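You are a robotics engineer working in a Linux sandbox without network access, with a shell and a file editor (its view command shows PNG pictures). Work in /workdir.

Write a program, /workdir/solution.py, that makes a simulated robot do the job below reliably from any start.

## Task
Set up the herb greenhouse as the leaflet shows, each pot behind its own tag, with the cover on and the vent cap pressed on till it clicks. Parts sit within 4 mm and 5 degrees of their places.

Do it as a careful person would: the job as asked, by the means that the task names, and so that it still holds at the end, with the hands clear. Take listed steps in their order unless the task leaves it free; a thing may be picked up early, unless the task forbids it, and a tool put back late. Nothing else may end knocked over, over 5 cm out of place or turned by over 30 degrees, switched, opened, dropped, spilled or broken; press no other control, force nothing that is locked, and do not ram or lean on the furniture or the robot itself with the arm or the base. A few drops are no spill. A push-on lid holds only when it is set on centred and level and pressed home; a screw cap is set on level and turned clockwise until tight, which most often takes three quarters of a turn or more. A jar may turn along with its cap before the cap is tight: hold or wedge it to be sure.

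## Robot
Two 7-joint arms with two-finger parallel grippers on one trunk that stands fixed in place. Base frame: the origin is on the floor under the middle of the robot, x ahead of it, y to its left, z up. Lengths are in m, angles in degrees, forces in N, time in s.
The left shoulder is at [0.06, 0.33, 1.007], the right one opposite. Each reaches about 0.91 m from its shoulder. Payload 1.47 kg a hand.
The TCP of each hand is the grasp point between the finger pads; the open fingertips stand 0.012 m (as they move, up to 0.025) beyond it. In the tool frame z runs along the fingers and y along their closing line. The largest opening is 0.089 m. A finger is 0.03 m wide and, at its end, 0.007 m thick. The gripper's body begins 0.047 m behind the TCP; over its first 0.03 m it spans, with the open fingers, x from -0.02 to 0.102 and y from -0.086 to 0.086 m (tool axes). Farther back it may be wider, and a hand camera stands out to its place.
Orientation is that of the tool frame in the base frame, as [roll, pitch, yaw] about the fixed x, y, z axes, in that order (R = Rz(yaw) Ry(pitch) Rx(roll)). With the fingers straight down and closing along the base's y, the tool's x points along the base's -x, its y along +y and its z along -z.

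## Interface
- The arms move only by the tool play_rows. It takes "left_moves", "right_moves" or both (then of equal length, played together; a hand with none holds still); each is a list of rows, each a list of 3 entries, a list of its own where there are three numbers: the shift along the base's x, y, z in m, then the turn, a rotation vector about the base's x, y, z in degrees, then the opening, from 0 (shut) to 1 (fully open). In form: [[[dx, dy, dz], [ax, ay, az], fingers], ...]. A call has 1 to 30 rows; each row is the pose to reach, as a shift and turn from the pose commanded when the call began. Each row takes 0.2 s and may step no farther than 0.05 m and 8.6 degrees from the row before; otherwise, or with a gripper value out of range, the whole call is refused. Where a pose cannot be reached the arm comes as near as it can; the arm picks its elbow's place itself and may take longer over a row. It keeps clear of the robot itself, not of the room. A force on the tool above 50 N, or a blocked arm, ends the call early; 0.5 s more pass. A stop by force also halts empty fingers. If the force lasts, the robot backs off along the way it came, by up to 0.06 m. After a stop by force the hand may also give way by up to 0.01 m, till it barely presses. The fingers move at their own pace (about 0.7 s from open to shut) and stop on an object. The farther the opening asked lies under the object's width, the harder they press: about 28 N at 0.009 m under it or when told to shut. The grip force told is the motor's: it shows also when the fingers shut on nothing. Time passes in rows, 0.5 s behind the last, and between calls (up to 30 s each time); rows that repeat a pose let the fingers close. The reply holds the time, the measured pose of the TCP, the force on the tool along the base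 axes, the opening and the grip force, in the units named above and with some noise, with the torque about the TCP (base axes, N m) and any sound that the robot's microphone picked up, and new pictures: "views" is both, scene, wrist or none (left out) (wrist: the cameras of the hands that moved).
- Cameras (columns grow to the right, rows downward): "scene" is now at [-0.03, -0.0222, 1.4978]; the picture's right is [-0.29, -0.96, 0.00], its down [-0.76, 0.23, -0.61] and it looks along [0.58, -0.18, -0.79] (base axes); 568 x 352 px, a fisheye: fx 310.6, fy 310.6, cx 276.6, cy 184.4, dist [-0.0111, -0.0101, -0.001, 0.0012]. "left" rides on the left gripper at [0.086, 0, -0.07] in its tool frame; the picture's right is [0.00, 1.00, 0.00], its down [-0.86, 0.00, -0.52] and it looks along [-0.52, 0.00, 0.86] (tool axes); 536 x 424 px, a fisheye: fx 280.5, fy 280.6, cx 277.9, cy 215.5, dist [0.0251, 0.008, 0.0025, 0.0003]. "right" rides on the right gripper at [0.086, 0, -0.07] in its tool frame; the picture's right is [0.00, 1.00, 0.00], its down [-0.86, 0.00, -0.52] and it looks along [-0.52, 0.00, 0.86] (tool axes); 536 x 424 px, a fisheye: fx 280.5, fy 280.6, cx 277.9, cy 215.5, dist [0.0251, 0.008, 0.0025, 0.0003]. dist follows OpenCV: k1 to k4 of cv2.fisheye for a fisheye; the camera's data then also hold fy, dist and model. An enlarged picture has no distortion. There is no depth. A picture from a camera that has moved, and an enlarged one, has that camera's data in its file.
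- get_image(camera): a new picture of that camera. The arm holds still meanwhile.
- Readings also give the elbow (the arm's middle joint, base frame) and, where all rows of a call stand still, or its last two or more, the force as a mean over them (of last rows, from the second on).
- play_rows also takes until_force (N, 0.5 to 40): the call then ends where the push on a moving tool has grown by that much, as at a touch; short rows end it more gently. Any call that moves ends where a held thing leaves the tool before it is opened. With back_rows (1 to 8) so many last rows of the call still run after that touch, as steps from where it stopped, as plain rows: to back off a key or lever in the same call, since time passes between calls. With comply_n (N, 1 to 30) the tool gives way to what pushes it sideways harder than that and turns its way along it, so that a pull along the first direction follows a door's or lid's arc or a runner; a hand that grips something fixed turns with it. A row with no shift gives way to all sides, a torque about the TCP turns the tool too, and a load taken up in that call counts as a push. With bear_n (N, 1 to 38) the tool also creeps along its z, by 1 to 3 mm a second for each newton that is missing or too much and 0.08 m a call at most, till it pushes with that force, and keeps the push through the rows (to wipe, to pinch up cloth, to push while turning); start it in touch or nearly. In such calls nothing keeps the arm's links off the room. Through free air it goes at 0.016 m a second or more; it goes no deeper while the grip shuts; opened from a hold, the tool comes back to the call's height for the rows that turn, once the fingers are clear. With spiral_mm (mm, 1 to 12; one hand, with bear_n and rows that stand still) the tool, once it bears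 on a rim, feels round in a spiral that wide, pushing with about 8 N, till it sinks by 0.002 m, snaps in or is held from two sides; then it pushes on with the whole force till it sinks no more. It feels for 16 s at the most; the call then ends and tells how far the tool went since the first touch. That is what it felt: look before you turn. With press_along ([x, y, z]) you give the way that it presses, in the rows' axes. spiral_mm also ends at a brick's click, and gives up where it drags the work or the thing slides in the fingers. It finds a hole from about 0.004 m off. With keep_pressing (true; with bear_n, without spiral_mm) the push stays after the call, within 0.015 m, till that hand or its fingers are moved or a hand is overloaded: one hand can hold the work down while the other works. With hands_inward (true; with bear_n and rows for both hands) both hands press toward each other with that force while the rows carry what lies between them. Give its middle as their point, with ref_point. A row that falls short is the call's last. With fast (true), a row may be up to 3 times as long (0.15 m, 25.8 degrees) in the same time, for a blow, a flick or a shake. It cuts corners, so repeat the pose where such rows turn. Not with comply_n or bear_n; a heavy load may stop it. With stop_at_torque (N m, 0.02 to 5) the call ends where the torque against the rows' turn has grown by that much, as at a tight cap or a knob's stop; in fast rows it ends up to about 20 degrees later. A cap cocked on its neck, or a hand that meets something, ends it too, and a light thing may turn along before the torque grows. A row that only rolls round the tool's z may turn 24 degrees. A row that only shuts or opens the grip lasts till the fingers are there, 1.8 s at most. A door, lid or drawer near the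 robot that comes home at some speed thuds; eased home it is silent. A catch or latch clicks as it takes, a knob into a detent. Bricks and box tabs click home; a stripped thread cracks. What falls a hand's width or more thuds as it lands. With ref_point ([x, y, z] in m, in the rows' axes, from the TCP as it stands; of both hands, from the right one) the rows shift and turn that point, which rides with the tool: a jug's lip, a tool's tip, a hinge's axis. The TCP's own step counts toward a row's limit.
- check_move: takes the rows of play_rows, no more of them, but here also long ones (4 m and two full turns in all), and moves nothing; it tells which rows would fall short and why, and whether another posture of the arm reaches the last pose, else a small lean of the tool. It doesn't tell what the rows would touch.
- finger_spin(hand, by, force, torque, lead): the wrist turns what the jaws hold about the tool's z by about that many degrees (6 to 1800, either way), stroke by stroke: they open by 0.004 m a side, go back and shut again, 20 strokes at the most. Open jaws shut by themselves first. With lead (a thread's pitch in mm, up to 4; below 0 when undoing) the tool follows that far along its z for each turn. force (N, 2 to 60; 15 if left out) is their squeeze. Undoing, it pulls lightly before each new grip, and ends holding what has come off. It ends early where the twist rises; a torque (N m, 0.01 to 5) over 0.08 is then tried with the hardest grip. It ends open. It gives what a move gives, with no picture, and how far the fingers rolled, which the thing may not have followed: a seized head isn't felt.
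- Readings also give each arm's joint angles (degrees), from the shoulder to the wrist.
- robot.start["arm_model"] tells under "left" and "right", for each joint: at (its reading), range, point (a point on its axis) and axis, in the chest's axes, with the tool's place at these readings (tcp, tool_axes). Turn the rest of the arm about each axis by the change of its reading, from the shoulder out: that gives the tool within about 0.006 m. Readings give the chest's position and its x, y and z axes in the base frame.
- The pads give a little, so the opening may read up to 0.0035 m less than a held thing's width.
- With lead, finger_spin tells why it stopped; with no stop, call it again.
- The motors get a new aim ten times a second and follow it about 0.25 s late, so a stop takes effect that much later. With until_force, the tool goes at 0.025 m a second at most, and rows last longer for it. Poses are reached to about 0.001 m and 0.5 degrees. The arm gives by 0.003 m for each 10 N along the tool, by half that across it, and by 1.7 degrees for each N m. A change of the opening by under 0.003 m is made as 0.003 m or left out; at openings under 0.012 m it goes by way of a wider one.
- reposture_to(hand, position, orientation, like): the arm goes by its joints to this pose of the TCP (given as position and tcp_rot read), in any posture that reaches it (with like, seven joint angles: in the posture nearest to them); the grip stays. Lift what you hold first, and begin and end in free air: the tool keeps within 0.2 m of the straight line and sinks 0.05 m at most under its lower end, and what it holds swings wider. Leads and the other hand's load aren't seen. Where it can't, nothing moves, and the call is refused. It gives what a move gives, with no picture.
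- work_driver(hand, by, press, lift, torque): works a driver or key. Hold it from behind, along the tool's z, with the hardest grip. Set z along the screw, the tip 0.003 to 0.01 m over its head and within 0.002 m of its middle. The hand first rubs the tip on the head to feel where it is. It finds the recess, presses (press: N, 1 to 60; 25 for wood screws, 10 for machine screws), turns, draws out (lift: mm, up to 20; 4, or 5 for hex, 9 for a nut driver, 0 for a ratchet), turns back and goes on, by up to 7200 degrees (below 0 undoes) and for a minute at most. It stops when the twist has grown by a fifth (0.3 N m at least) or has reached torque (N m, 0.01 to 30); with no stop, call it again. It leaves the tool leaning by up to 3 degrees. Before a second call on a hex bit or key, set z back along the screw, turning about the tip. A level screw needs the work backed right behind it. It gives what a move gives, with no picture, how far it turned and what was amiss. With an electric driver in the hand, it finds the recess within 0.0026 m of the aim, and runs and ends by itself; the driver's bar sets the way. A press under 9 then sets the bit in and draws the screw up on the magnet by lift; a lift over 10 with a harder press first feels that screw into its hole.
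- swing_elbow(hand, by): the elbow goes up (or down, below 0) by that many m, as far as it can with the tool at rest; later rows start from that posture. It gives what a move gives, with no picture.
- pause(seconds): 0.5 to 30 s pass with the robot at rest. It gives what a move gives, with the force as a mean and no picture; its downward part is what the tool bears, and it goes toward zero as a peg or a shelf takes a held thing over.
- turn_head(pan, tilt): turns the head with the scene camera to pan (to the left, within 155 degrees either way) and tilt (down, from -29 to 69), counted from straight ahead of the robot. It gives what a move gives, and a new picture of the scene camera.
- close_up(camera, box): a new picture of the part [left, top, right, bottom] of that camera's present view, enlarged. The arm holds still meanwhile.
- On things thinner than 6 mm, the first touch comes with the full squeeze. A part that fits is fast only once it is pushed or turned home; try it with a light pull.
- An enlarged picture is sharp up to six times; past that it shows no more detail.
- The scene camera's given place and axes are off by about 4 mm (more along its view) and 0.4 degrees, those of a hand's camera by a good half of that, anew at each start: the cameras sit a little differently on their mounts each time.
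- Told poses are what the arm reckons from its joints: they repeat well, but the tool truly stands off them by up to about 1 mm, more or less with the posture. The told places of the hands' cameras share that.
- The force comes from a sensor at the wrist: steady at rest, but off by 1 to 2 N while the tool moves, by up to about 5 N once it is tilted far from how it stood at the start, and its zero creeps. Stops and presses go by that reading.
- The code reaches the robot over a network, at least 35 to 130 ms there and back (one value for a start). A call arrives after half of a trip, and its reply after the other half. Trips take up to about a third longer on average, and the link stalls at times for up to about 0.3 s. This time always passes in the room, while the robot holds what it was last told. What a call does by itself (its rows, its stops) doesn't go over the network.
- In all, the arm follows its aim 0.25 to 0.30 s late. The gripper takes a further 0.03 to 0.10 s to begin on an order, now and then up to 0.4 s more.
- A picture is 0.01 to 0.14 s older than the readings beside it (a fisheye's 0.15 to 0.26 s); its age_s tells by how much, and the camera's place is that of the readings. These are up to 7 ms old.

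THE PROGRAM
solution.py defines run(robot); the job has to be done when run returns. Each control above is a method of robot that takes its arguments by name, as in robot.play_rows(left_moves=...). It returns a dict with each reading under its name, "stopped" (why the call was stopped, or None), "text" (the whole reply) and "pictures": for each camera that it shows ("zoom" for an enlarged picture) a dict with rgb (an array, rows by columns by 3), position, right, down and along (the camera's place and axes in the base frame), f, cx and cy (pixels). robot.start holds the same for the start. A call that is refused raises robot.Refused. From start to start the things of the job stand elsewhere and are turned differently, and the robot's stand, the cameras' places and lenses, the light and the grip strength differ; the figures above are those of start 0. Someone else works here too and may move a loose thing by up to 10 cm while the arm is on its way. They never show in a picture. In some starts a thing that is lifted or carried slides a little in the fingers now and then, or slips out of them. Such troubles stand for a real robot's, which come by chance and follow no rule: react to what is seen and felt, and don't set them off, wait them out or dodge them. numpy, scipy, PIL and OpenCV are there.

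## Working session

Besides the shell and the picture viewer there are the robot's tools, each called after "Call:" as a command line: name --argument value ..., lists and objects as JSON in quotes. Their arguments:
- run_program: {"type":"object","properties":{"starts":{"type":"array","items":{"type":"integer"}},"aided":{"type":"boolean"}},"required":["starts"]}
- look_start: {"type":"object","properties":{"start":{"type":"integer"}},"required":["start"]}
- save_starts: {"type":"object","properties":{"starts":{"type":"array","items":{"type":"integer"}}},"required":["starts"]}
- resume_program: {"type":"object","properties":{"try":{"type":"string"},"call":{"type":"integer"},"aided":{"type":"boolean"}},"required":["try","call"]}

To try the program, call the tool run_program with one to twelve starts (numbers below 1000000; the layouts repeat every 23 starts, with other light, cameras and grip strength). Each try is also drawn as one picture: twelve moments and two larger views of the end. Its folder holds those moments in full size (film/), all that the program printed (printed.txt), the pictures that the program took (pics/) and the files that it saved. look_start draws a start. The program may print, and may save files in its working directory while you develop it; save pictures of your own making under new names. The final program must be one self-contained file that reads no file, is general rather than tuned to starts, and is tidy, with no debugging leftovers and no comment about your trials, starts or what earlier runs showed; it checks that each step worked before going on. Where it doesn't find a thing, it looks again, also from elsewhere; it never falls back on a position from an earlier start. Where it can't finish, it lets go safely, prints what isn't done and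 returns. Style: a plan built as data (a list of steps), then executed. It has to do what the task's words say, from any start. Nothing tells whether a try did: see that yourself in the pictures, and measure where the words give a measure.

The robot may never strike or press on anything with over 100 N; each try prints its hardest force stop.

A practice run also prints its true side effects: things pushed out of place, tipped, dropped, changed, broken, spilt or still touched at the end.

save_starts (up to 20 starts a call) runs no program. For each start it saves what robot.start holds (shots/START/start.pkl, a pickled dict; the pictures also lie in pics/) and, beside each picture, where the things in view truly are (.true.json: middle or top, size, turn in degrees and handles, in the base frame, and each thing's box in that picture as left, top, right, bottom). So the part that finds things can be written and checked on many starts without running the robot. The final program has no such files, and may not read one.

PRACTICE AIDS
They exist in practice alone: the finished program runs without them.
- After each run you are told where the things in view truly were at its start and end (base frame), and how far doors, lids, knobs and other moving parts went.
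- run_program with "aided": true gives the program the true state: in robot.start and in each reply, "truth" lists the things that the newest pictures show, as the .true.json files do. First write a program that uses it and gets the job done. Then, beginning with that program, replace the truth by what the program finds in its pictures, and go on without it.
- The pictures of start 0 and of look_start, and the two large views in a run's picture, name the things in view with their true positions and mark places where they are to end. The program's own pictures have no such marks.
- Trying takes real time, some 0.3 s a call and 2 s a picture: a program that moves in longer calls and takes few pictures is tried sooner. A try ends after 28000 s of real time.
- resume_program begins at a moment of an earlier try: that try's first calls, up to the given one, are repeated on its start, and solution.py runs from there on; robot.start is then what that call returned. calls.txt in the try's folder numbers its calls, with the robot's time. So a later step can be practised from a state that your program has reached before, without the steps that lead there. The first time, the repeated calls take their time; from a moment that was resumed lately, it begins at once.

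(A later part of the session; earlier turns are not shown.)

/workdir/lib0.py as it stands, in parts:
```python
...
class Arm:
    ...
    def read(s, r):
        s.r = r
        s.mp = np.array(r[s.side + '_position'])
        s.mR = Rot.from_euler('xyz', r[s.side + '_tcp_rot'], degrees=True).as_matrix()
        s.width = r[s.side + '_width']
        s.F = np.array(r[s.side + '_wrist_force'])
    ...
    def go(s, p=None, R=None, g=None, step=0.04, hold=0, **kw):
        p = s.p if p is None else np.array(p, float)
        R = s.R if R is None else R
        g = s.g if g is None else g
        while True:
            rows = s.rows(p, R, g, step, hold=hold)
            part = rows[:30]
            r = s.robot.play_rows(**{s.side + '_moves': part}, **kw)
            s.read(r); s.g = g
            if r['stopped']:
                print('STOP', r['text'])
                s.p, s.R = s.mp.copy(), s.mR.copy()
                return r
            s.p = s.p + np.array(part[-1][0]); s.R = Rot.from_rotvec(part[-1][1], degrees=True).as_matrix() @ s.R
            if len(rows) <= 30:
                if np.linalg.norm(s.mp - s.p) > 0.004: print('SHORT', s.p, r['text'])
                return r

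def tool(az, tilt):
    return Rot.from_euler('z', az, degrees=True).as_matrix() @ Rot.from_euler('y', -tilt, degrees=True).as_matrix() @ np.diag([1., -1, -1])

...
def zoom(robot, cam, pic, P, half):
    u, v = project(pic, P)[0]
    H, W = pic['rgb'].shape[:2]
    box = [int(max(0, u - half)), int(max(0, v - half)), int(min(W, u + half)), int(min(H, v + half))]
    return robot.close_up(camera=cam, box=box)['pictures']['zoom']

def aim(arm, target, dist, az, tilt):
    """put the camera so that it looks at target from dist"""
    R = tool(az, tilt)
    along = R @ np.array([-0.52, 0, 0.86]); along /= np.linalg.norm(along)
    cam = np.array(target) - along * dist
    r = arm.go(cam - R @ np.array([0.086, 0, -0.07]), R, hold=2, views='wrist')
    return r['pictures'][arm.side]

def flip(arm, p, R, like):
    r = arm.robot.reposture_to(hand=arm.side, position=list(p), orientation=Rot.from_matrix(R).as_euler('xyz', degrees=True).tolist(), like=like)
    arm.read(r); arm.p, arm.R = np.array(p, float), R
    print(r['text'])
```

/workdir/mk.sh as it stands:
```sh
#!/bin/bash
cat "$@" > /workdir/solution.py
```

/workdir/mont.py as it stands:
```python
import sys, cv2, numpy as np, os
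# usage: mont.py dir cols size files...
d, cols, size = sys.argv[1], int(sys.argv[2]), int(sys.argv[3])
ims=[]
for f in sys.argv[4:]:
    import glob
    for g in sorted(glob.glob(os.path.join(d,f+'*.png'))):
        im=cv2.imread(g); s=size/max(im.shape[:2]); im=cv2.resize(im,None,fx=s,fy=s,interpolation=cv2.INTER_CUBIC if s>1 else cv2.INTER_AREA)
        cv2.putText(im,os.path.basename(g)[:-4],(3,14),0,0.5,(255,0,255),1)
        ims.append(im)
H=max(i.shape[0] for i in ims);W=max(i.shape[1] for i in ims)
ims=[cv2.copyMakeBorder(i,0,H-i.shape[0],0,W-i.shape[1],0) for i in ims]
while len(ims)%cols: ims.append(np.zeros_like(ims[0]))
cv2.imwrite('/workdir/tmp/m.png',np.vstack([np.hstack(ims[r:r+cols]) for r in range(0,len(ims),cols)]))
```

View /workdir/tmp/m.png

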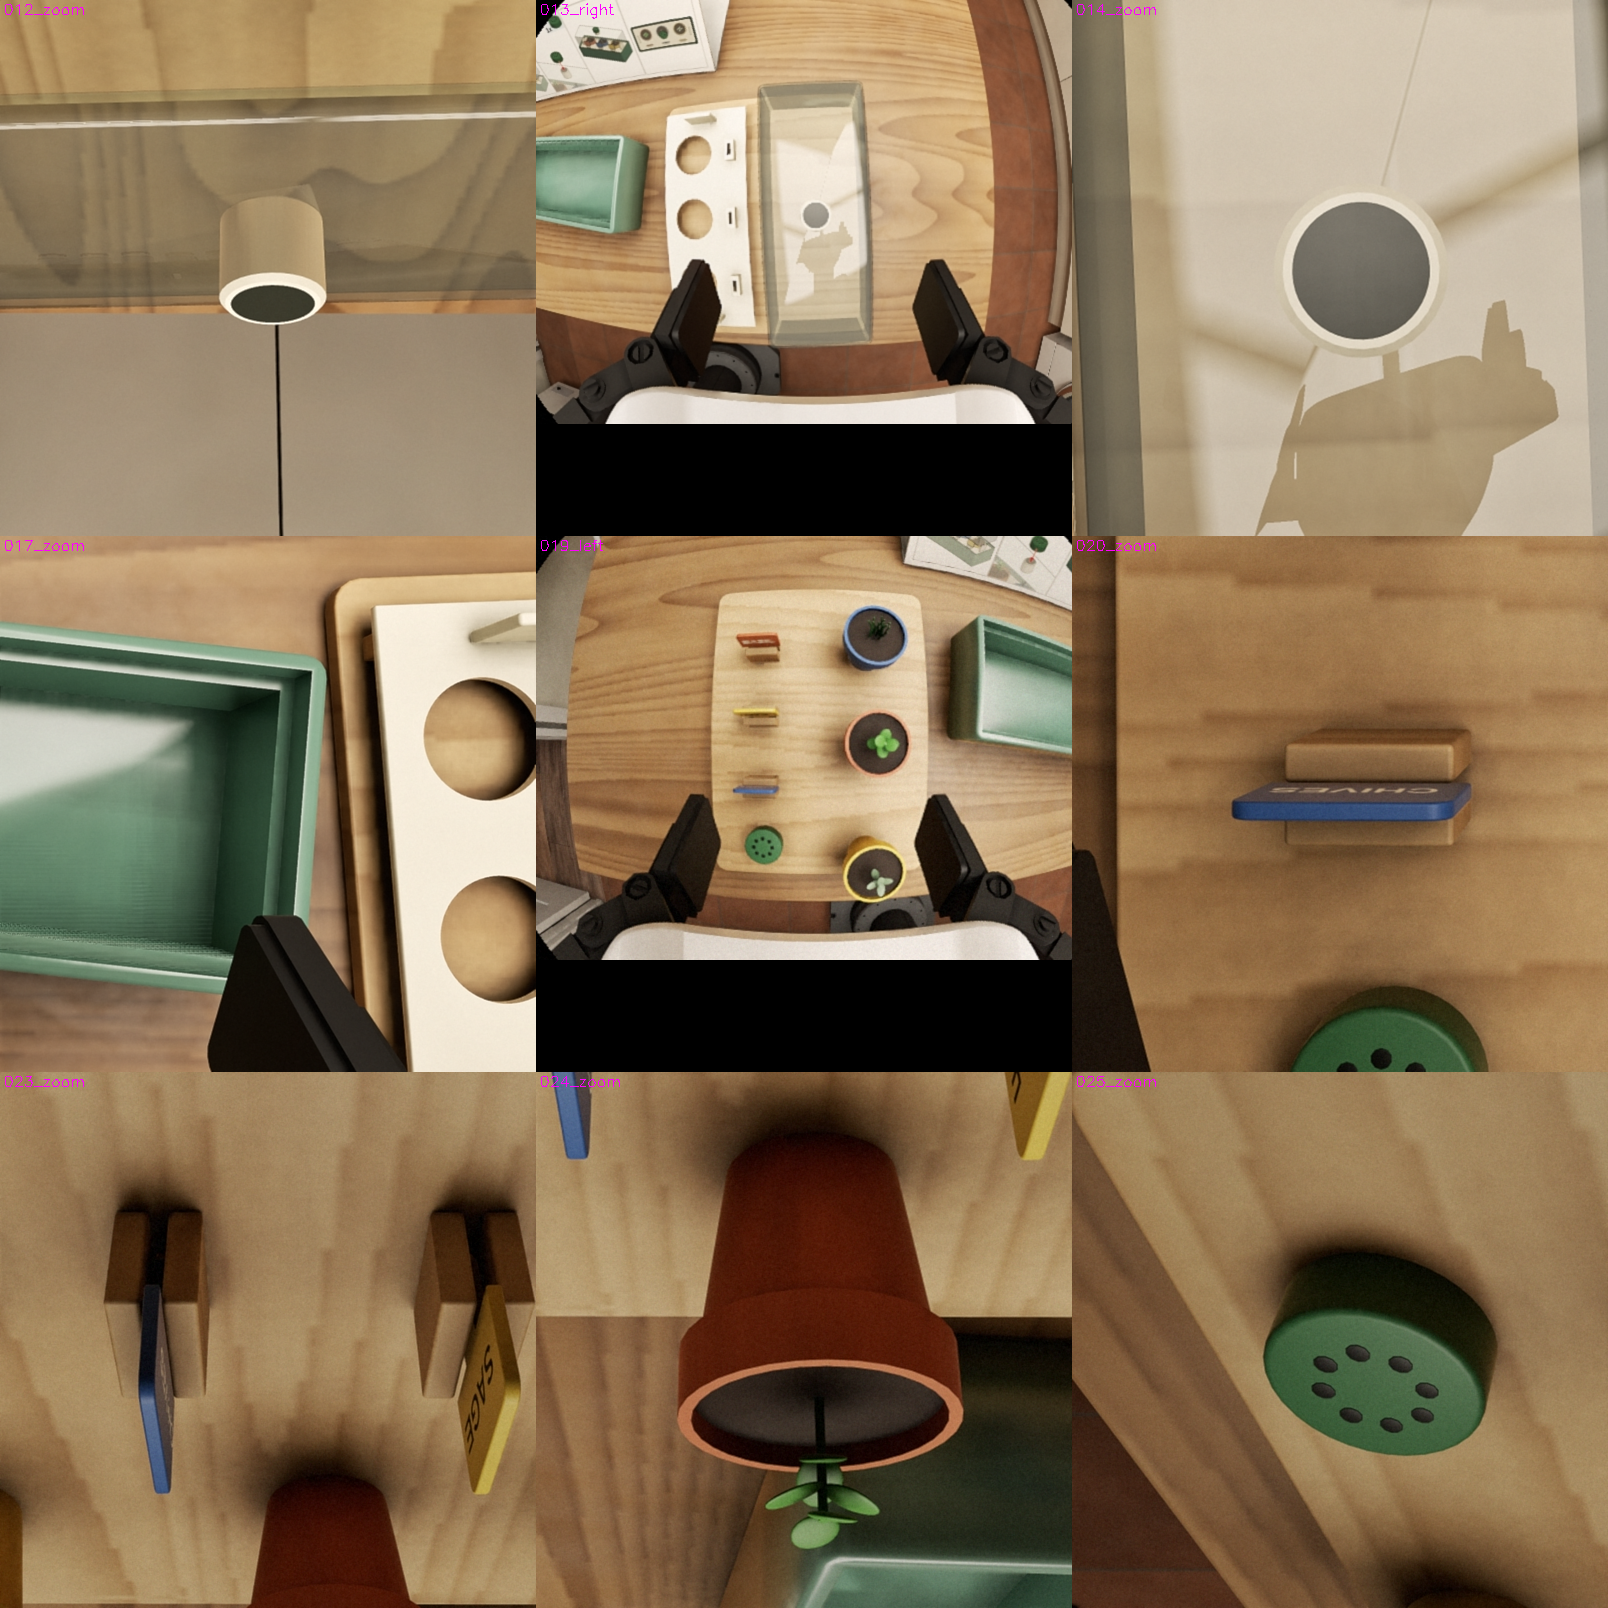

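```bash
cd /workdir; python3 mont.py runs/003_start0/pics 2 700 029 034 035 036 
```

```text
(no output)
```

View /workdir/tmp/m.png

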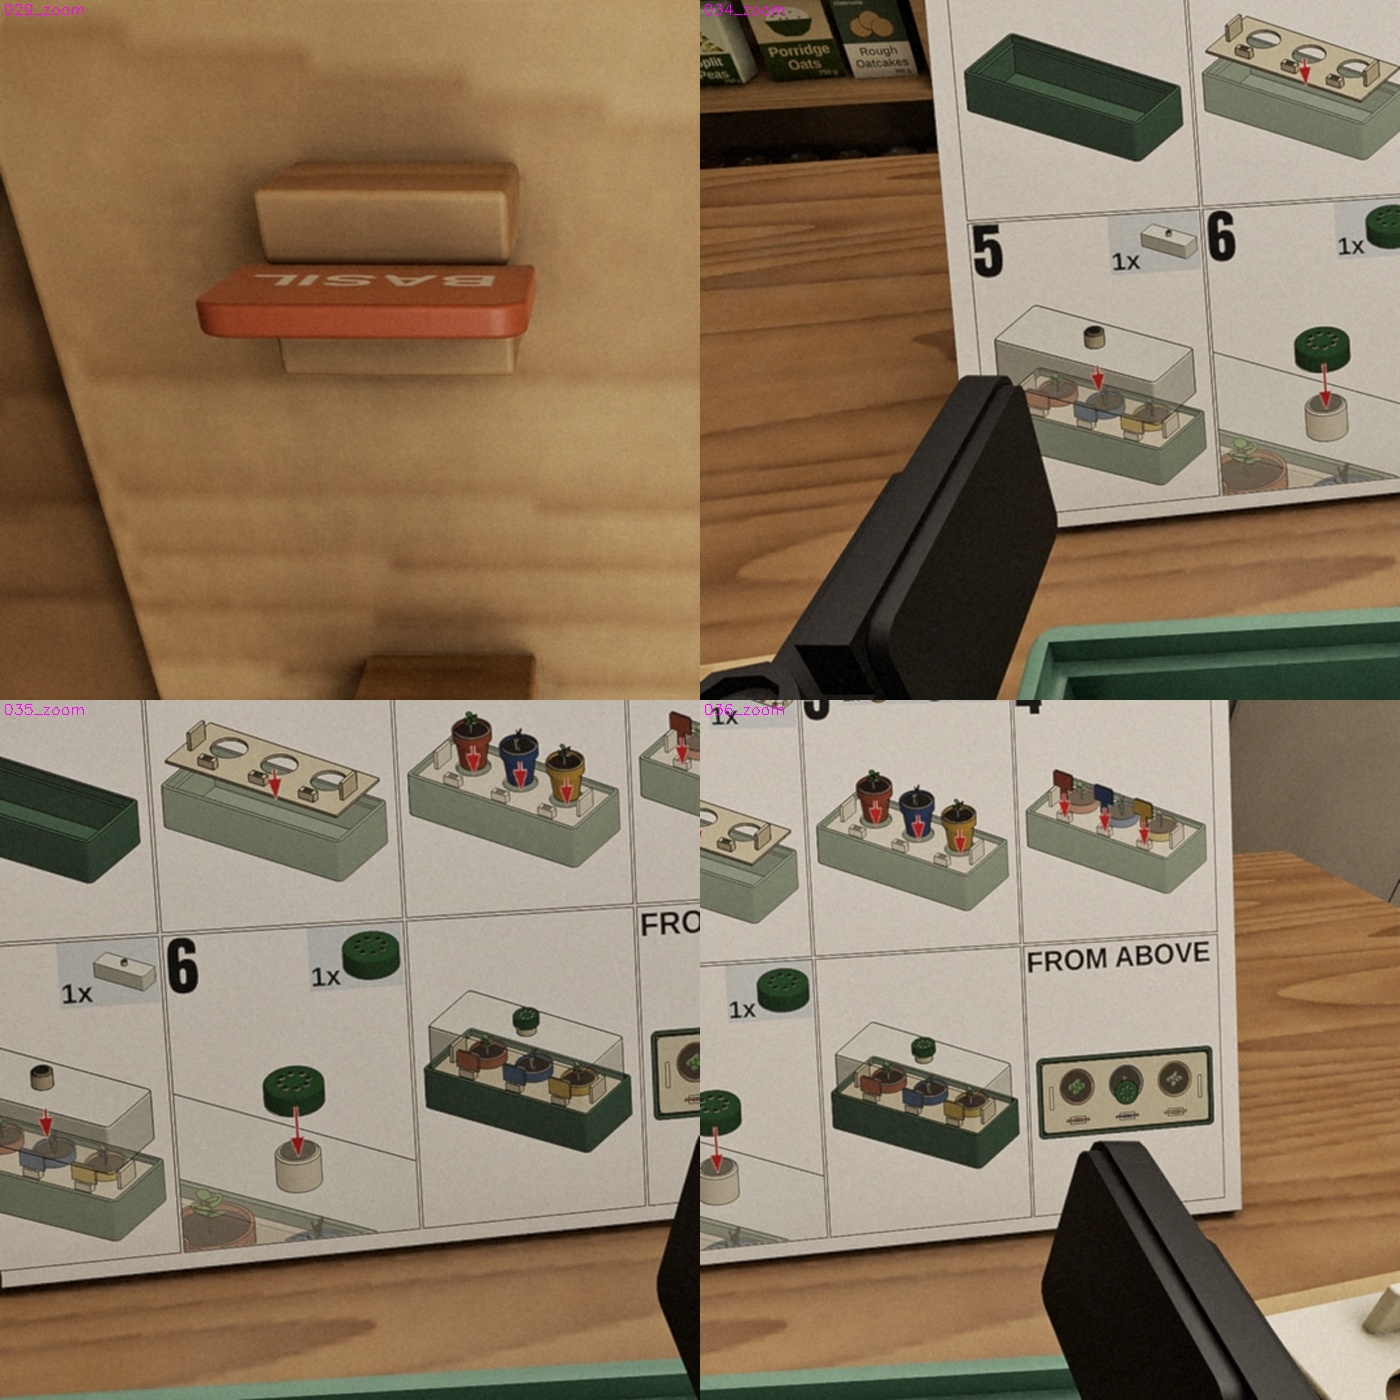

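```bash
cd /workdir; cat > geo.py <<'EOF'
import numpy as np, json, cv2, glob
np.set_printoptions(precision=4,suppress=True,linewidth=150)
def load(d,n):
    f=glob.glob(f'{d}/pics/{n}*.png')[0] if not d.endswith('.png') else d
    p=json.load(open(f[:-4]+'.json'))
    for k in ('position','right','down','along','dist'):
        if k in p: p[k]=np.array(p[k])
    p['rgb']=cv2.imread(f)[:,:,::-1].copy()
    return p
def ray(p,uv):
    uv=np.atleast_2d(np.array(uv,float))
    x=(uv[:,0]-p['cx'])/p['f']; y=(uv[:,1]-p['cy'])/p.get('fy',p['f'])
    if p.get('model')=='fisheye':
        td=np.hypot(x,y); th=td.copy(); k=p['dist']
        for _ in range(8): th=td/(1+k[0]*th**2+k[1]*th**4+k[2]*th**6+k[3]*th**8)
        s=np.sin(th)/np.maximum(td,1e-9); c=np.stack([x*s,y*s,np.cos(th)],-1)
    else: c=np.stack([x,y,np.ones_like(x)],-1)
    d=c@np.array([p['right'],p['down'],p['along']]); return d/np.linalg.norm(d,axis=1)[:,None]
def onz(p,uv,z):
    d=ray(p,uv); return p['position']+d*((z-p['position'][2])/d[:,2])[:,None]
def onplane(p,uv,p0,n):
    d=ray(p,uv); n=np.array(n,float); return p['position']+d*(((np.array(p0)-p['position'])@n)/(d@n))[:,None]
def tri(*a):
    A=np.zeros((3,3));b=np.zeros(3);L=[]
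    for p,uv in a:
        d=ray(p,uv)[0]; M=np.eye(3)-np.outer(d,d); A+=M; b+=M@p['position']; L.append((M,p['position']))
    X=np.linalg.solve(A,b); return np.r_[X,max(np.linalg.norm(M@(X-o)) for M,o in L)]
EOF
python3 -c "
from geo import *
d='runs/003_start0'; P=lambda n:load(d,n)
a,b=P('005'),P('010')
print('socket top')
for u,v in [((321,320),(230,320)),((317,201),(340,316)),((371,199),(341,350)),((375,317),(233,353)),((338,293),(254,331)),((336,226),(317,329)),((357,226),(318,342)),((359,292),(255,343))]: print(tri((a,u),(b,v)))
print('deck corners'); c,e,f=P('006'),P('011'),P('007')
print(tri((c,(1123-1072,432)),(e,(72,1141-1072))), tri((c,(1509-1072,417)),(e,(197,1431-1072))))
print('tab top', tri((c,(1250-1072,427)),(e,(143,1322-1072))), tri((c,(1384-1072,423)),(e,(184,1411-1072))))
for z in (0.765,0.766):
  print(z,'corners',onz(c,[(51,432),(437,417)],z),onz(f,[(9,658-536),(397,643-536)],z))
  print('holes',onz(c,[(1168-1072,228),(1346-1072,228),(186,140),(186,317)],z),onz(f,[(70,853-536),(248,853-536),(159,764-536),(159,943-536)],z),onz(a,[(101,151),(101,383),(216,267)],z))
print('tabs',onz(f,[(136,648-536),(271,645-536),(136,668-536),(271,665-536)],0.792),onz(c,[(1249-1072,420),(1384-1072,414),(1249-1072,434),(1385-1072,429)],0.792))
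g,h=P('012'),P('014')
print('neck',tri((g,(272,303)),(h,(1361-1072,271))), onz(h,[(1292-1072,271),(1430-1072,271),(1275-1072,271),(1446-1072,271)],0.847))
print('neck base', onplane(g,[(220,232),(323,232),(220,298),(326,298)],[0.675,-0.368,0],[0,1,0]))
t=P('017'); print('trough',onz(t,[(326,672-536),(312,672-536),(100,636-536),(100,647-536)],0.802))
k=P('024'); print('pot',onplane(k,[(678-536,1412-1072),(963-536,1412-1072),(691-536,1412-1072),(682-536,1345-1072),(958-536,1345-1072),(705-536,1318-1072),(929-536,1318-1072),(730-536,1165-1072),(893-536,1165-1072)],[0.675,0.24,0],[0,1,0]), onz(k,[(820-536,1360-1072),(820-536,1471-1072)],0.805))
m=P('023'); print('tag',onplane(m,[(153,1286-1072),(149,1400-1072),(162,1492-1072)],[0.636,0.358,0],[0,1,0]),onz(m,[(106,1302-1072),(140,1302-1072),(175,1302-1072),(207,1302-1072),(123,1395-1072)],0.776))
n=P('020'); print(onz(n,[(1231-1072,810-536),(1456-1072,810-536),(1350-1072,801-536),(1350-1072,820-536)],0.8),onz(n,[(1286-1072,744-536),(1454-1072,780-536),(1454-1072,845-536)],0.776))
"

```

```text
socket top
[ 0.6596 -0.2712  0.7747  0.0011]
[ 0.6833 -0.2703  0.7743  0.0011]
[ 0.6838 -0.2811  0.7744  0.0011]
[ 0.6602 -0.2821  0.7745  0.001 ]
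[ 0.6649 -0.2746  0.7748  0.001 ]
[ 0.6784 -0.2741  0.7746  0.0011]
[ 0.6786 -0.2783  0.7746  0.0013]
[ 0.6651 -0.2788  0.7744  0.001 ]
deck corners
[ 0.5347 -0.193   0.7613  0.0009] [ 0.5393 -0.2991  0.7617  0.0007]
tab top [ 0.5507 -0.229   0.7879  0.0008] [ 0.552  -0.262   0.7877  0.0011]
0.765 corners [[ 0.5358 -0.1936  0.765 ]
 [ 0.5403 -0.2984  0.765 ]] [[ 0.7982 -0.1825  0.765 ]
 [ 0.8027 -0.2868  0.765 ]]
holes [[ 0.5916 -0.2057  0.765 ]
 [ 0.5918 -0.2538  0.765 ]
 [ 0.6156 -0.2299  0.765 ]
 [ 0.5674 -0.2301  0.765 ]] [[ 0.7462 -0.199   0.765 ]
 [ 0.7464 -0.2471  0.765 ]
 [ 0.7702 -0.2229  0.765 ]
 [ 0.7221 -0.2231  0.765 ]] [[ 0.6928 -0.2268  0.765 ]
 [ 0.6446 -0.227   0.765 ]
 [ 0.6688 -0.2508  0.765 ]]
0.766 corners [[ 0.5363 -0.1938  0.766 ]
 [ 0.5408 -0.2981  0.766 ]] [[ 0.7977 -0.1827  0.766 ]
 [ 0.8022 -0.2866  0.766 ]]
holes [[ 0.5919 -0.2058  0.766 ]
 [ 0.5921 -0.2537  0.766 ]
 [ 0.6158 -0.23    0.766 ]
 [ 0.5678 -0.2301  0.766 ]] [[ 0.7459 -0.1991  0.766 ]
 [ 0.7461 -0.247   0.766 ]
 [ 0.7698 -0.223   0.766 ]
 [ 0.7219 -0.2232  0.766 ]] [[ 0.6927 -0.2268  0.766 ]
 [ 0.6447 -0.227   0.766 ]
 [ 0.6688 -0.2507  0.766 ]]
tabs [[ 0.7872 -0.2189  0.792 ]
 [ 0.7881 -0.2513  0.792 ]
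 [ 0.7825 -0.219   0.792 ]
 [ 0.7834 -0.2513  0.792 ]] [[ 0.5537 -0.2288  0.792 ]
 [ 0.5553 -0.2615  0.792 ]
 [ 0.5503 -0.2289  0.792 ]
 [ 0.5517 -0.2618  0.792 ]]
neck [ 0.6758 -0.3708  0.8443  0.0008] [[ 0.675  -0.3599  0.847 ]
 [ 0.6751 -0.3816  0.847 ]
 [ 0.675  -0.3572  0.847 ]
 [ 0.6751 -0.3841  0.847 ]]
neck base [[ 0.6627 -0.368   0.8264]
 [ 0.6906 -0.368   0.8264]
 [ 0.663  -0.368   0.8442]
 [ 0.6905 -0.368   0.8442]]
trough [[ 0.7642 -0.1389  0.802 ]
 [ 0.7641 -0.1341  0.802 ]
 [ 0.7763 -0.0617  0.802 ]
 [ 0.7724 -0.0617  0.802 ]]
pot [[0.6502 0.24   0.8019]
 [0.7046 0.24   0.8019]
 [0.6527 0.24   0.8019]
 [0.6508 0.24   0.7879]
 [0.7049 0.24   0.7879]
 [0.6552 0.24   0.782 ]
 [0.6997 0.24   0.7821]
 [0.6603 0.24   0.746 ]
 [0.6949 0.24   0.746 ]] [[0.6756 0.2699 0.805 ]
 [0.6784 0.2172 0.805 ]]
tag [[0.6379 0.358  0.7736]
 [0.639  0.358  0.8012]
 [0.6423 0.358  0.8204]] [[0.6289 0.3562 0.776 ]
 [0.6354 0.3561 0.776 ]
 [0.6421 0.3561 0.776 ]
 [0.6482 0.3561 0.776 ]
 [0.6288 0.3277 0.776 ]]
[[0.6372 0.3548 0.8   ]
 [0.6373 0.3189 0.8   ]
 [0.6387 0.3358 0.8   ]
 [0.6356 0.3358 0.8   ]] [[0.6448 0.3522 0.776 ]
 [0.6386 0.3224 0.776 ]
 [0.627  0.3224 0.776 ]]
```

```bash
cd /workdir; python3 -c "
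from geo import *
import pickle
from scipy.spatial.transform import Rotation as Rot
ims=[]
for i in range(12):
    s=pickle.load(open(f'shots/{i}/start.pkl','rb'))
    for side in ('left','right'):
        p=s['pictures'][side]; R=Rot.from_euler('xyz',s[side+'_tcp_rot'],degrees=True).as_matrix()
        print(i,side,R.T@(p['position']-s[side+'_position']),R.T@p['along'],R.T@p['right'],p['f'],p['fy'],p['cx'],p['cy'],p['dist'],p['rgb'].shape,s[side+'_width'])
        if i<4: ims.append(p['rgb'][212:,:,::-1])
cv2.imwrite('tmp/m.png',np.vstack([np.hstack(ims[r*2:r*2+2]) for r in range(4)]))
"

```

```text
0 left [ 0.0861 -0.0002 -0.0707] [-0.5176  0.0005  0.8557] [0.0017 1.     0.0004] 280.5 280.6 277.9 215.5 [0.0251 0.008  0.0025 0.0003] (424, 536, 3) 0.0887
0 right [ 0.0854 -0.0007 -0.0689] [-0.5174 -0.0001  0.8558] [0.0019 1.     0.0012] 280.5 280.6 277.9 215.5 [0.0251 0.008  0.0025 0.0003] (424, 536, 3) 0.0887
1 left [ 0.0855 -0.0003 -0.0708] [-0.5177  0.0009  0.8556] [ 0.0004  1.     -0.0008] 280.5 280.6 277.9 215.5 [0.0251 0.008  0.0025 0.0003] (424, 536, 3) 0.0888
1 right [ 0.0852  0.0001 -0.0687] [-0.5174  0.0012  0.8558] [ 0.0014  1.     -0.0005] 280.5 280.6 277.9 215.5 [0.0251 0.008  0.0025 0.0003] (424, 536, 3) 0.0888
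2 left [ 0.0862  0.0007 -0.0709] [-0.5164 -0.0003  0.8563] [-0.0005  1.      0.    ] 280.5 280.6 277.9 215.5 [0.0251 0.008  0.0025 0.0003] (424, 536, 3) 0.0888
2 right [ 0.0862  0.0001 -0.0683] [-0.5161 -0.001   0.8565] [-0.0004  1.      0.0008] 280.5 280.6 277.9 215.5 [0.0251 0.008  0.0025 0.0003] (424, 536, 3) 0.0888
3 left [ 0.0861 -0.0001 -0.0708] [-0.5153 -0.0002  0.857 ] [-0.0008  1.     -0.0003] 280.5 280.6 277.9 215.5 [0.0251 0.008  0.0025 0.0003] (424, 536, 3) 0.0888
3 right [ 0.0844 -0.0003 -0.0667] [-0.516   0.0002  0.8566] [-0.0013  1.     -0.001 ] 280.5 280.6 277.9 215.5 [0.0251 0.008  0.0025 0.0003] (424, 536, 3) 0.0888
4 left [ 0.0855 -0.0006 -0.0707] [-0.5186 -0.0004  0.855 ] [0.0004 1.     0.0007] 280.5 280.6 277.9 215.5 [0.0251 0.008  0.0025 0.0003] (424, 536, 3) 0.0888
4 right [ 0.0855 -0.0002 -0.0689] [-0.5183  0.0004  0.8552] [ 0.0009  1.     -0.    ] 280.5 280.6 277.9 215.5 [0.0251 0.008  0.0025 0.0003] (424, 536, 3) 0.0888
5 left [ 0.0853  0.0004 -0.0711] [-0.5184 -0.0008  0.8551] [-0.0012  1.      0.0001] 280.5 280.6 277.9 215.5 [0.0251 0.008  0.0025 0.0003] (424, 536, 3) 0.0888
5 right [ 0.0858  0.0006 -0.0683] [-0.5176 -0.0002  0.8557] [-0.0009  1.     -0.0004] 280.5 280.6 277.9 215.5 [0.0251 0.008  0.0025 0.0003] (424, 536, 3) 0.0888
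6 left [ 0.0851  0.0001 -0.0709] [-0.5156 -0.0009  0.8568] [-0.0018  1.     -0.0001] 280.5 280.6 277.9 215.5 [0.0251 0.008  0.0025 0.0003] (424, 536, 3) 0.089
6 right [ 0.0853  0.0003 -0.0686] [-0.5164 -0.0018  0.8564] [-0.0016  1.      0.0011] 280.5 280.6 277.9 215.5 [0.0251 0.008  0.0025 0.0003] (424, 536, 3) 0.089
7 left [ 0.0859 -0.0003 -0.0707] [-0.5167 -0.0008  0.8562] [0.0008 1.     0.0014] 280.5 280.6 277.9 215.5 [0.0251 0.008  0.0025 0.0003] (424, 536, 3) 0.0888
7 right [ 0.0855 -0.0007 -0.0683] [-0.5161 -0.0012  0.8565] [0.0012 1.     0.0021] 280.5 280.6 277.9 215.5 [0.0251 0.008  0.0025 0.0003] (424, 536, 3) 0.0888
8 left [ 0.0853 -0.0004 -0.071 ] [-0.5167  0.0004  0.8561] [0.0015 1.     0.0005] 280.5 280.6 277.9 215.5 [0.0251 0.008  0.0025 0.0003] (424, 536, 3) 0.0889
8 right [ 0.0852 -0.0001 -0.0686] [-0.5172  0.0012  0.8558] [ 0.0013  1.     -0.0005] 280.5 280.6 277.9 215.5 [0.0251 0.008  0.0025 0.0003] (424, 536, 3) 0.0889
9 left [ 0.0859  0.0004 -0.0709] [-0.5175 -0.0001  0.8557] [-0.0011  1.     -0.0006] 280.5 280.6 277.9 215.5 [0.0251 0.008  0.0025 0.0003] (424, 536, 3) 0.0888
9 right [ 0.0865 -0.0002 -0.0689] [-0.5171  0.0004  0.8559] [-0.0009  1.     -0.001 ] 280.5 280.6 277.9 215.5 [0.0251 0.008  0.0025 0.0003] (424, 536, 3) 0.0888
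10 left [ 0.0852  0.0004 -0.0709] [-0.5167  0.0002  0.8561] [-0.0004  1.     -0.0005] 280.5 280.6 277.9 215.5 [0.0251 0.008  0.0025 0.0003] (424, 536, 3) 0.0888
10 right [ 0.0855  0.0006 -0.0685] [-0.5163 -0.0006  0.8564] [-0.0005  1.      0.0004] 280.5 280.6 277.9 215.5 [0.0251 0.008  0.0025 0.0003] (424, 536, 3) 0.0888
11 left [ 0.0865  0.0006 -0.0706] [-0.5168 -0.0012  0.8561] [-0.0013  1.      0.0005] 280.5 280.6 277.9 215.5 [0.0251 0.008  0.0025 0.0003] (424, 536, 3) 0.0888
11 right [ 0.0859  0.0001 -0.0684] [-0.5172 -0.0012  0.8559] [-0.0013  1.      0.0006] 280.5 280.6 277.9 215.5 [0.0251 0.008  0.0025 0.0003] (424, 536, 3) 0.0888
```

View /workdir/tmp/m.png

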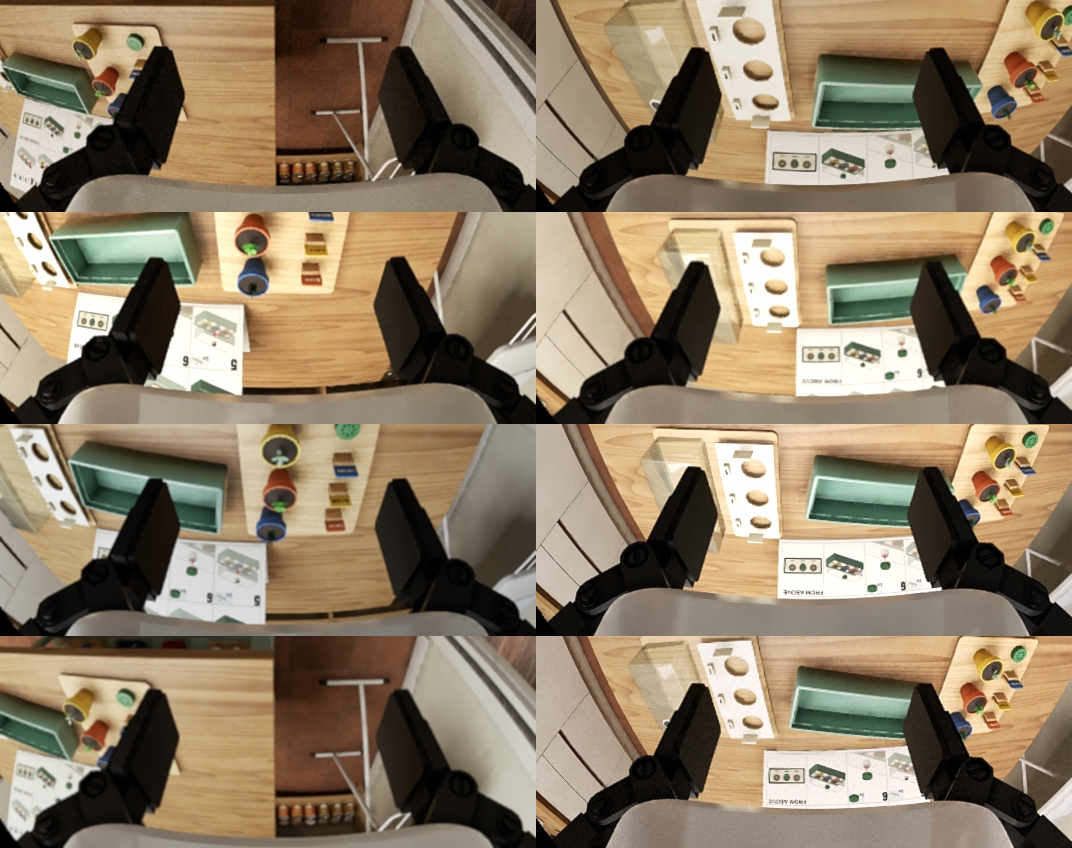

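```bash
cd /workdir
python3 - <<'EOF'
s=open('/workdir/lib0.py').read()
s=s.replace("""        while True:
            rows = s.rows""","""        while True:
            s.p, s.R = s.mp.copy(), s.mR.copy()
            rows = s.rows""").replace("print('SHORT', s.p, r['text'])","print('SHORT', s.p, s.mp)").replace("    print(r['text'])\n","").replace("print('STOP', r['text'])","print('STOP', r['stopped'], s.mp, s.F)")
open('/workdir/lib0.py','w').write(s)
EOF
cat > e3.py <<'EOF'

def run(robot):
    L, Rr = Arm(robot, 'left'), Arm(robot, 'right')
    T = {t['name']: t for t in robot.start['truth']}
    flip(Rr, [0.42, -0.48, 1.05], tool(0, 10), [0, 10, 0, 90, 0, 60, 0])
    flip(L, [0.42, 0.55, 1.05], tool(0, 10), [0, 10, 0, 90, 0, 60, 0])
    r = robot.turn_head(pan=0, tilt=44)
    T.update({t['name']: t for t in r['truth']})
    p = r['pictures']['scene']
    c = np.array(T['herb trough']['centre'])
    zoom(robot, 'scene', p, c + [0.24, 0, 0.1], 70)
    d = np.array(T['pot deck']['centre']); b = np.array(T['basil pot']['centre']) + [0, 0.05, -0.02]
    zoom(robot, 'scene', p, d + [0, -0.06, 0], 70)
    zoom(robot, 'scene', p, b, 70)
    log = []
    for arm, P, sg in ((Rr, d, 1), (L, b, -1)):
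        for az, tilt, dist in ((0, 30, 0.33), (-60, 30, 0.3), (-40, 5, 0.26), (0, 10, 0.25), (40, 5, 0.26), (60, 30, 0.3), (30, 45, 0.27), (-30, 45, 0.27)):
            pic = aim(arm, P - [0.04, 0, 0], dist, az, tilt)
            log.append((arm.side, {k: v for k, v in arm.r.items() if k != 'pictures'}, pic))
        pic = aim(arm, c, 0.27, 20 * sg, 33)
        log.append((arm.side, {k: v for k, v in arm.r.items() if k != 'pictures'}, pic))
        arm.go([0.42, -0.5 * sg, 1.05], tool(0, 10))
    pickle.dump(log, open('log.pkl', 'wb'))
EOF
./mk.sh lib0.py e3.py
```

```text
(no output)
```

Call:
run_program --starts '[0,1,2,3,9,10]' --aided true

```text
start 0: the program ran to its end; ended at 60 s after 26 calls; force stops 0; side effects: none; picture: runs/004_start0/film.png
truly, at the start (base frame, m): herb trough middle [0.725, 0.005, 0.771], turned -96.0 degrees; pot deck middle [0.669, -0.237, 0.777], turned 2.0 degrees; basil pot middle [0.675, 0.24, 0.789], turned -90.0 degrees; basil tag middle [0.766, 0.34, 0.775], turned -90.0 degrees; chives pot middle [0.765, 0.24, 0.789], turned -40.0 degrees; chives tag middle [0.636, 0.34, 0.775], turned -90.0 degrees; sage pot middle [0.565, 0.239, 0.789], turned -156.0 degrees; sage tag middle [0.701, 0.34, 0.775], turned -90.0 degrees; clear cover middle [0.675, -0.368, 0.798], turned 2.0 degrees; vent cap middle [0.575, 0.34, 0.757], turned -90.0 degrees; right herb greenhouse board middle [0.672, -0.302, 0.751], turned -88.0 degrees
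truly, at the end (base frame, m): herb trough middle [0.725, 0.005, 0.771], turned -96.0 degrees; pot deck middle [0.669, -0.237, 0.777], turned 2.0 degrees; basil pot middle [0.675, 0.24, 0.789], turned -90.0 degrees; basil tag middle [0.766, 0.34, 0.775], turned -90.0 degrees; chives pot middle [0.765, 0.24, 0.789], turned -40.0 degrees; chives tag middle [0.636, 0.34, 0.775], turned -90.0 degrees; sage pot middle [0.565, 0.239, 0.789], turned -156.0 degrees; sage tag middle [0.701, 0.34, 0.775], turned -90.0 degrees; clear cover middle [0.675, -0.368, 0.798], turned 2.0 degrees; vent cap middle [0.575, 0.34, 0.757], turned -90.0 degrees; right herb greenhouse board middle [0.672, -0.302, 0.751], turned -88.0 degrees; herb greenhouse leaflet middle [0.974, -0.026, 0.873], turned -92.0 degrees
SHORT [ 0.68490001 -0.0095952   0.93531478] [ 0.678  -0.0184  0.9352]
SHORT [ 0.42 -0.5   1.05] [ 0.6074 -0.1456  0.9652]

start 1: the program ran to its end; ended at 62 s after 26 calls; force stops 0; side effects: none; picture: runs/004_start1/film.png
truly, at the start (base frame, m): herb trough middle [0.714, 0.098, 0.771], turned -86.0 degrees; pot deck middle [0.705, -0.159, 0.777], turned 0.0 degrees; basil pot middle [0.665, 0.344, 0.789], turned -92.0 degrees; basil tag middle [0.76, 0.44, 0.775], turned -92.0 degrees; chives pot middle [0.755, 0.34, 0.789], turned -42.0 degrees; chives tag middle [0.63, 0.445, 0.775], turned -92.0 degrees; sage pot middle [0.576, 0.347, 0.789], turned 8.0 degrees; sage tag middle [0.695, 0.443, 0.775], turned -92.0 degrees; clear cover middle [0.706, -0.29, 0.798], turned 0.0 degrees; vent cap middle [0.569, 0.447, 0.757], turned -92.0 degrees; left herb greenhouse board middle [0.682, 0.388, 0.758], turned -92.0 degrees
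truly, at the end (base frame, m): herb trough middle [0.714, 0.098, 0.771], turned -86.0 degrees; pot deck middle [0.705, -0.159, 0.777], turned 0.0 degrees; basil pot middle [0.665, 0.344, 0.789], turned -92.0 degrees; basil tag middle [0.76, 0.44, 0.775], turned -92.0 degrees; chives pot middle [0.755, 0.34, 0.789], turned -42.0 degrees; chives tag middle [0.63, 0.445, 0.775], turned -92.0 degrees; sage pot middle [0.576, 0.347, 0.789], turned 8.0 degrees; sage tag middle [0.695, 0.443, 0.775], turned -92.0 degrees; clear cover middle [0.706, -0.29, 0.798], turned 0.0 degrees; vent cap middle [0.569, 0.447, 0.757], turned -92.0 degrees; left herb greenhouse board middle [0.682, 0.388, 0.758], turned -92.0 degrees

start 2: the program ran to its end; ended at 59 s after 26 calls; force stops 0; side effects: none; picture: runs/004_start2/film.png
truly, at the start (base frame, m): herb trough middle [0.693, 0.056, 0.771], turned -100.0 degrees; pot deck middle [0.706, -0.203, 0.777], turned -2.0 degrees; basil pot middle [0.675, 0.29, 0.789], turned -90.0 degrees; basil tag middle [0.765, 0.39, 0.775], turned -90.0 degrees; chives pot middle [0.76, 0.275, 0.789], turned -4.0 degrees; chives tag middle [0.635, 0.39, 0.775], turned -90.0 degrees; sage pot middle [0.585, 0.29, 0.789], turned 10.0 degrees; sage tag middle [0.7, 0.39, 0.775], turned -90.0 degrees; clear cover middle [0.702, -0.334, 0.798], turned -2.0 degrees; vent cap middle [0.575, 0.39, 0.757], turned -90.0 degrees; left herb greenhouse board middle [0.69, 0.335, 0.758], turned -90.0 degrees
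truly, at the end (base frame, m): herb trough middle [0.693, 0.056, 0.771], turned -100.0 degrees; pot deck middle [0.706, -0.203, 0.777], turned -2.0 degrees; basil pot middle [0.675, 0.29, 0.789], turned -90.0 degrees; basil tag middle [0.765, 0.39, 0.775], turned -90.0 degrees; chives pot middle [0.76, 0.275, 0.789], turned -4.0 degrees; chives tag middle [0.635, 0.39, 0.775], turned -90.0 degrees; sage pot middle [0.585, 0.29, 0.789], turned 10.0 degrees; sage tag middle [0.7, 0.39, 0.775], turned -90.0 degrees; clear cover middle [0.702, -0.334, 0.798], turned -2.0 degrees; vent cap middle [0.575, 0.39, 0.757], turned -90.0 degrees; left herb greenhouse board middle [0.69, 0.335, 0.758], turned -90.0 degrees

start 3: the program ran to its end; ended at 58 s after 26 calls; force stops 0; side effects: none; picture: runs/004_start3/film.png
truly, at the start (base frame, m): herb trough middle [0.696, -0.007, 0.771], turned -101.0 degrees; pot deck middle [0.676, -0.257, 0.777], turned 4.0 degrees; basil pot middle [0.677, 0.241, 0.789], turned -92.0 degrees; basil tag middle [0.771, 0.338, 0.775], turned -92.0 degrees; chives pot middle [0.767, 0.238, 0.789], turned -42.0 degrees; chives tag middle [0.641, 0.342, 0.775], turned -92.0 degrees; sage pot middle [0.587, 0.244, 0.789], turned 8.0 degrees; sage tag middle [0.706, 0.34, 0.775], turned -92.0 degrees; clear cover middle [0.684, -0.388, 0.798], turned 4.0 degrees; vent cap middle [0.58, 0.344, 0.757], turned -92.0 degrees
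truly, at the end (base frame, m): herb trough middle [0.696, -0.007, 0.771], turned -101.0 degrees; pot deck middle [0.676, -0.257, 0.777], turned 4.0 degrees; basil pot middle [0.677, 0.241, 0.789], turned -92.0 degrees; basil tag middle [0.771, 0.338, 0.775], turned -92.0 degrees; chives pot middle [0.767, 0.238, 0.789], turned -42.0 degrees; chives tag middle [0.641, 0.342, 0.775], turned -92.0 degrees; sage pot middle [0.587, 0.244, 0.789], turned 8.0 degrees; sage tag middle [0.706, 0.34, 0.775], turned -92.0 degrees; clear cover middle [0.684, -0.388, 0.798], turned 4.0 degrees; vent cap middle [0.58, 0.344, 0.757], turned -92.0 degrees; right herb greenhouse board middle [0.68, -0.322, 0.751], turned -86.0 degrees; herb greenhouse leaflet middle [0.976, -0.018, 0.873], turned -88.0 degrees; left herb greenhouse board middle [0.693, 0.286, 0.758], turned -92.0 degrees
SHORT [ 0.42 -0.5   1.05] [ 0.6287 -0.0715  0.9472]
SHORT [0.65590001 0.0075952  0.93531478] [0.6503 0.0453 0.9332]
SHORT [0.42 0.5  1.05] [0.418  0.4905 1.0509]

start 9: the program ran to its end; ended at 62 s after 26 calls; force stops 0; side effects: none; picture: runs/004_start9/film.png
truly, at the start (base frame, m): herb trough middle [0.725, 0.092, 0.771], turned -82.0 degrees; pot deck middle [0.693, -0.152, 0.777], turned 2.0 degrees; basil pot middle [0.669, 0.338, 0.789], turned -88.0 degrees; basil tag middle [0.755, 0.441, 0.775], turned -88.0 degrees; chives pot middle [0.771, 0.329, 0.789], turned -146.0 degrees; chives tag middle [0.625, 0.436, 0.775], turned -88.0 degrees; sage pot middle [0.579, 0.334, 0.789], turned 12.0 degrees; sage tag middle [0.69, 0.439, 0.775], turned -88.0 degrees; clear cover middle [0.698, -0.283, 0.798], turned 2.0 degrees; vent cap middle [0.575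, 0.418, 0.757], turned -61.0 degrees; left herb greenhouse board middle [0.682, 0.383, 0.758], turned -88.0 degrees
truly, at the end (base frame, m): herb trough middle [0.725, 0.092, 0.771], turned -82.0 degrees; pot deck middle [0.693, -0.152, 0.777], turned 2.0 degrees; basil pot middle [0.669, 0.338, 0.789], turned -88.0 degrees; basil tag middle [0.755, 0.441, 0.775], turned -88.0 degrees; chives pot middle [0.771, 0.329, 0.789], turned -146.0 degrees; chives tag middle [0.625, 0.436, 0.775], turned -88.0 degrees; sage pot middle [0.579, 0.334, 0.789], turned 12.0 degrees; sage tag middle [0.69, 0.439, 0.775], turned -88.0 degrees; clear cover middle [0.698, -0.283, 0.798], turned 2.0 degrees; vent cap middle [0.575, 0.418, 0.757], turned -61.0 degrees; left herb greenhouse board middle [0.682, 0.383, 0.758], turned -88.0 degrees

start 10: the program ran to its end; ended at 61 s after 26 calls; force stops 0; side effects: none; picture: runs/004_start10/film.png
truly, at the start (base frame, m): herb trough middle [0.718, -0.049, 0.771], turned -105.0 degrees; pot deck middle [0.699, -0.315, 0.777], turned -5.0 degrees; basil pot middle [0.675, 0.19, 0.789], turned -90.0 degrees; basil tag middle [0.765, 0.29, 0.775], turned -90.0 degrees; chives pot middle [0.779, 0.205, 0.789], turned 24.0 degrees; chives tag middle [0.635, 0.29, 0.775], turned -90.0 degrees; sage pot middle [0.585, 0.19, 0.789], turned 10.0 degrees; sage tag middle [0.7, 0.29, 0.775], turned -90.0 degrees; clear cover middle [0.689, -0.445, 0.798], turned -5.0 degrees; vent cap middle [0.581, 0.278, 0.757], turned -159.0 degrees; right herb greenhouse board middle [0.694, -0.38, 0.751], turned -95.0 degrees
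truly, at the end (base frame, m): herb trough middle [0.718, -0.049, 0.771], turned -105.0 degrees; pot deck middle [0.699, -0.315, 0.777], turned -5.0 degrees; basil pot middle [0.675, 0.19, 0.789], turned -90.0 degrees; basil tag middle [0.765, 0.29, 0.775], turned -90.0 degrees; chives pot middle [0.779, 0.205, 0.789], turned 24.0 degrees; chives tag middle [0.635, 0.29, 0.775], turned -90.0 degrees; sage pot middle [0.585, 0.19, 0.789], turned 10.0 degrees; sage tag middle [0.7, 0.29, 0.775], turned -90.0 degrees; clear cover middle [0.689, -0.445, 0.798], turned -5.0 degrees; vent cap middle [0.581, 0.278, 0.757], turned -159.0 degrees; right herb greenhouse board middle [0.694, -0.38, 0.751], turned -95.0 degrees
SHORT [ 0.67790001 -0.0344048   0.93531478] [ 0.6705 -0.0132  0.9334]
```

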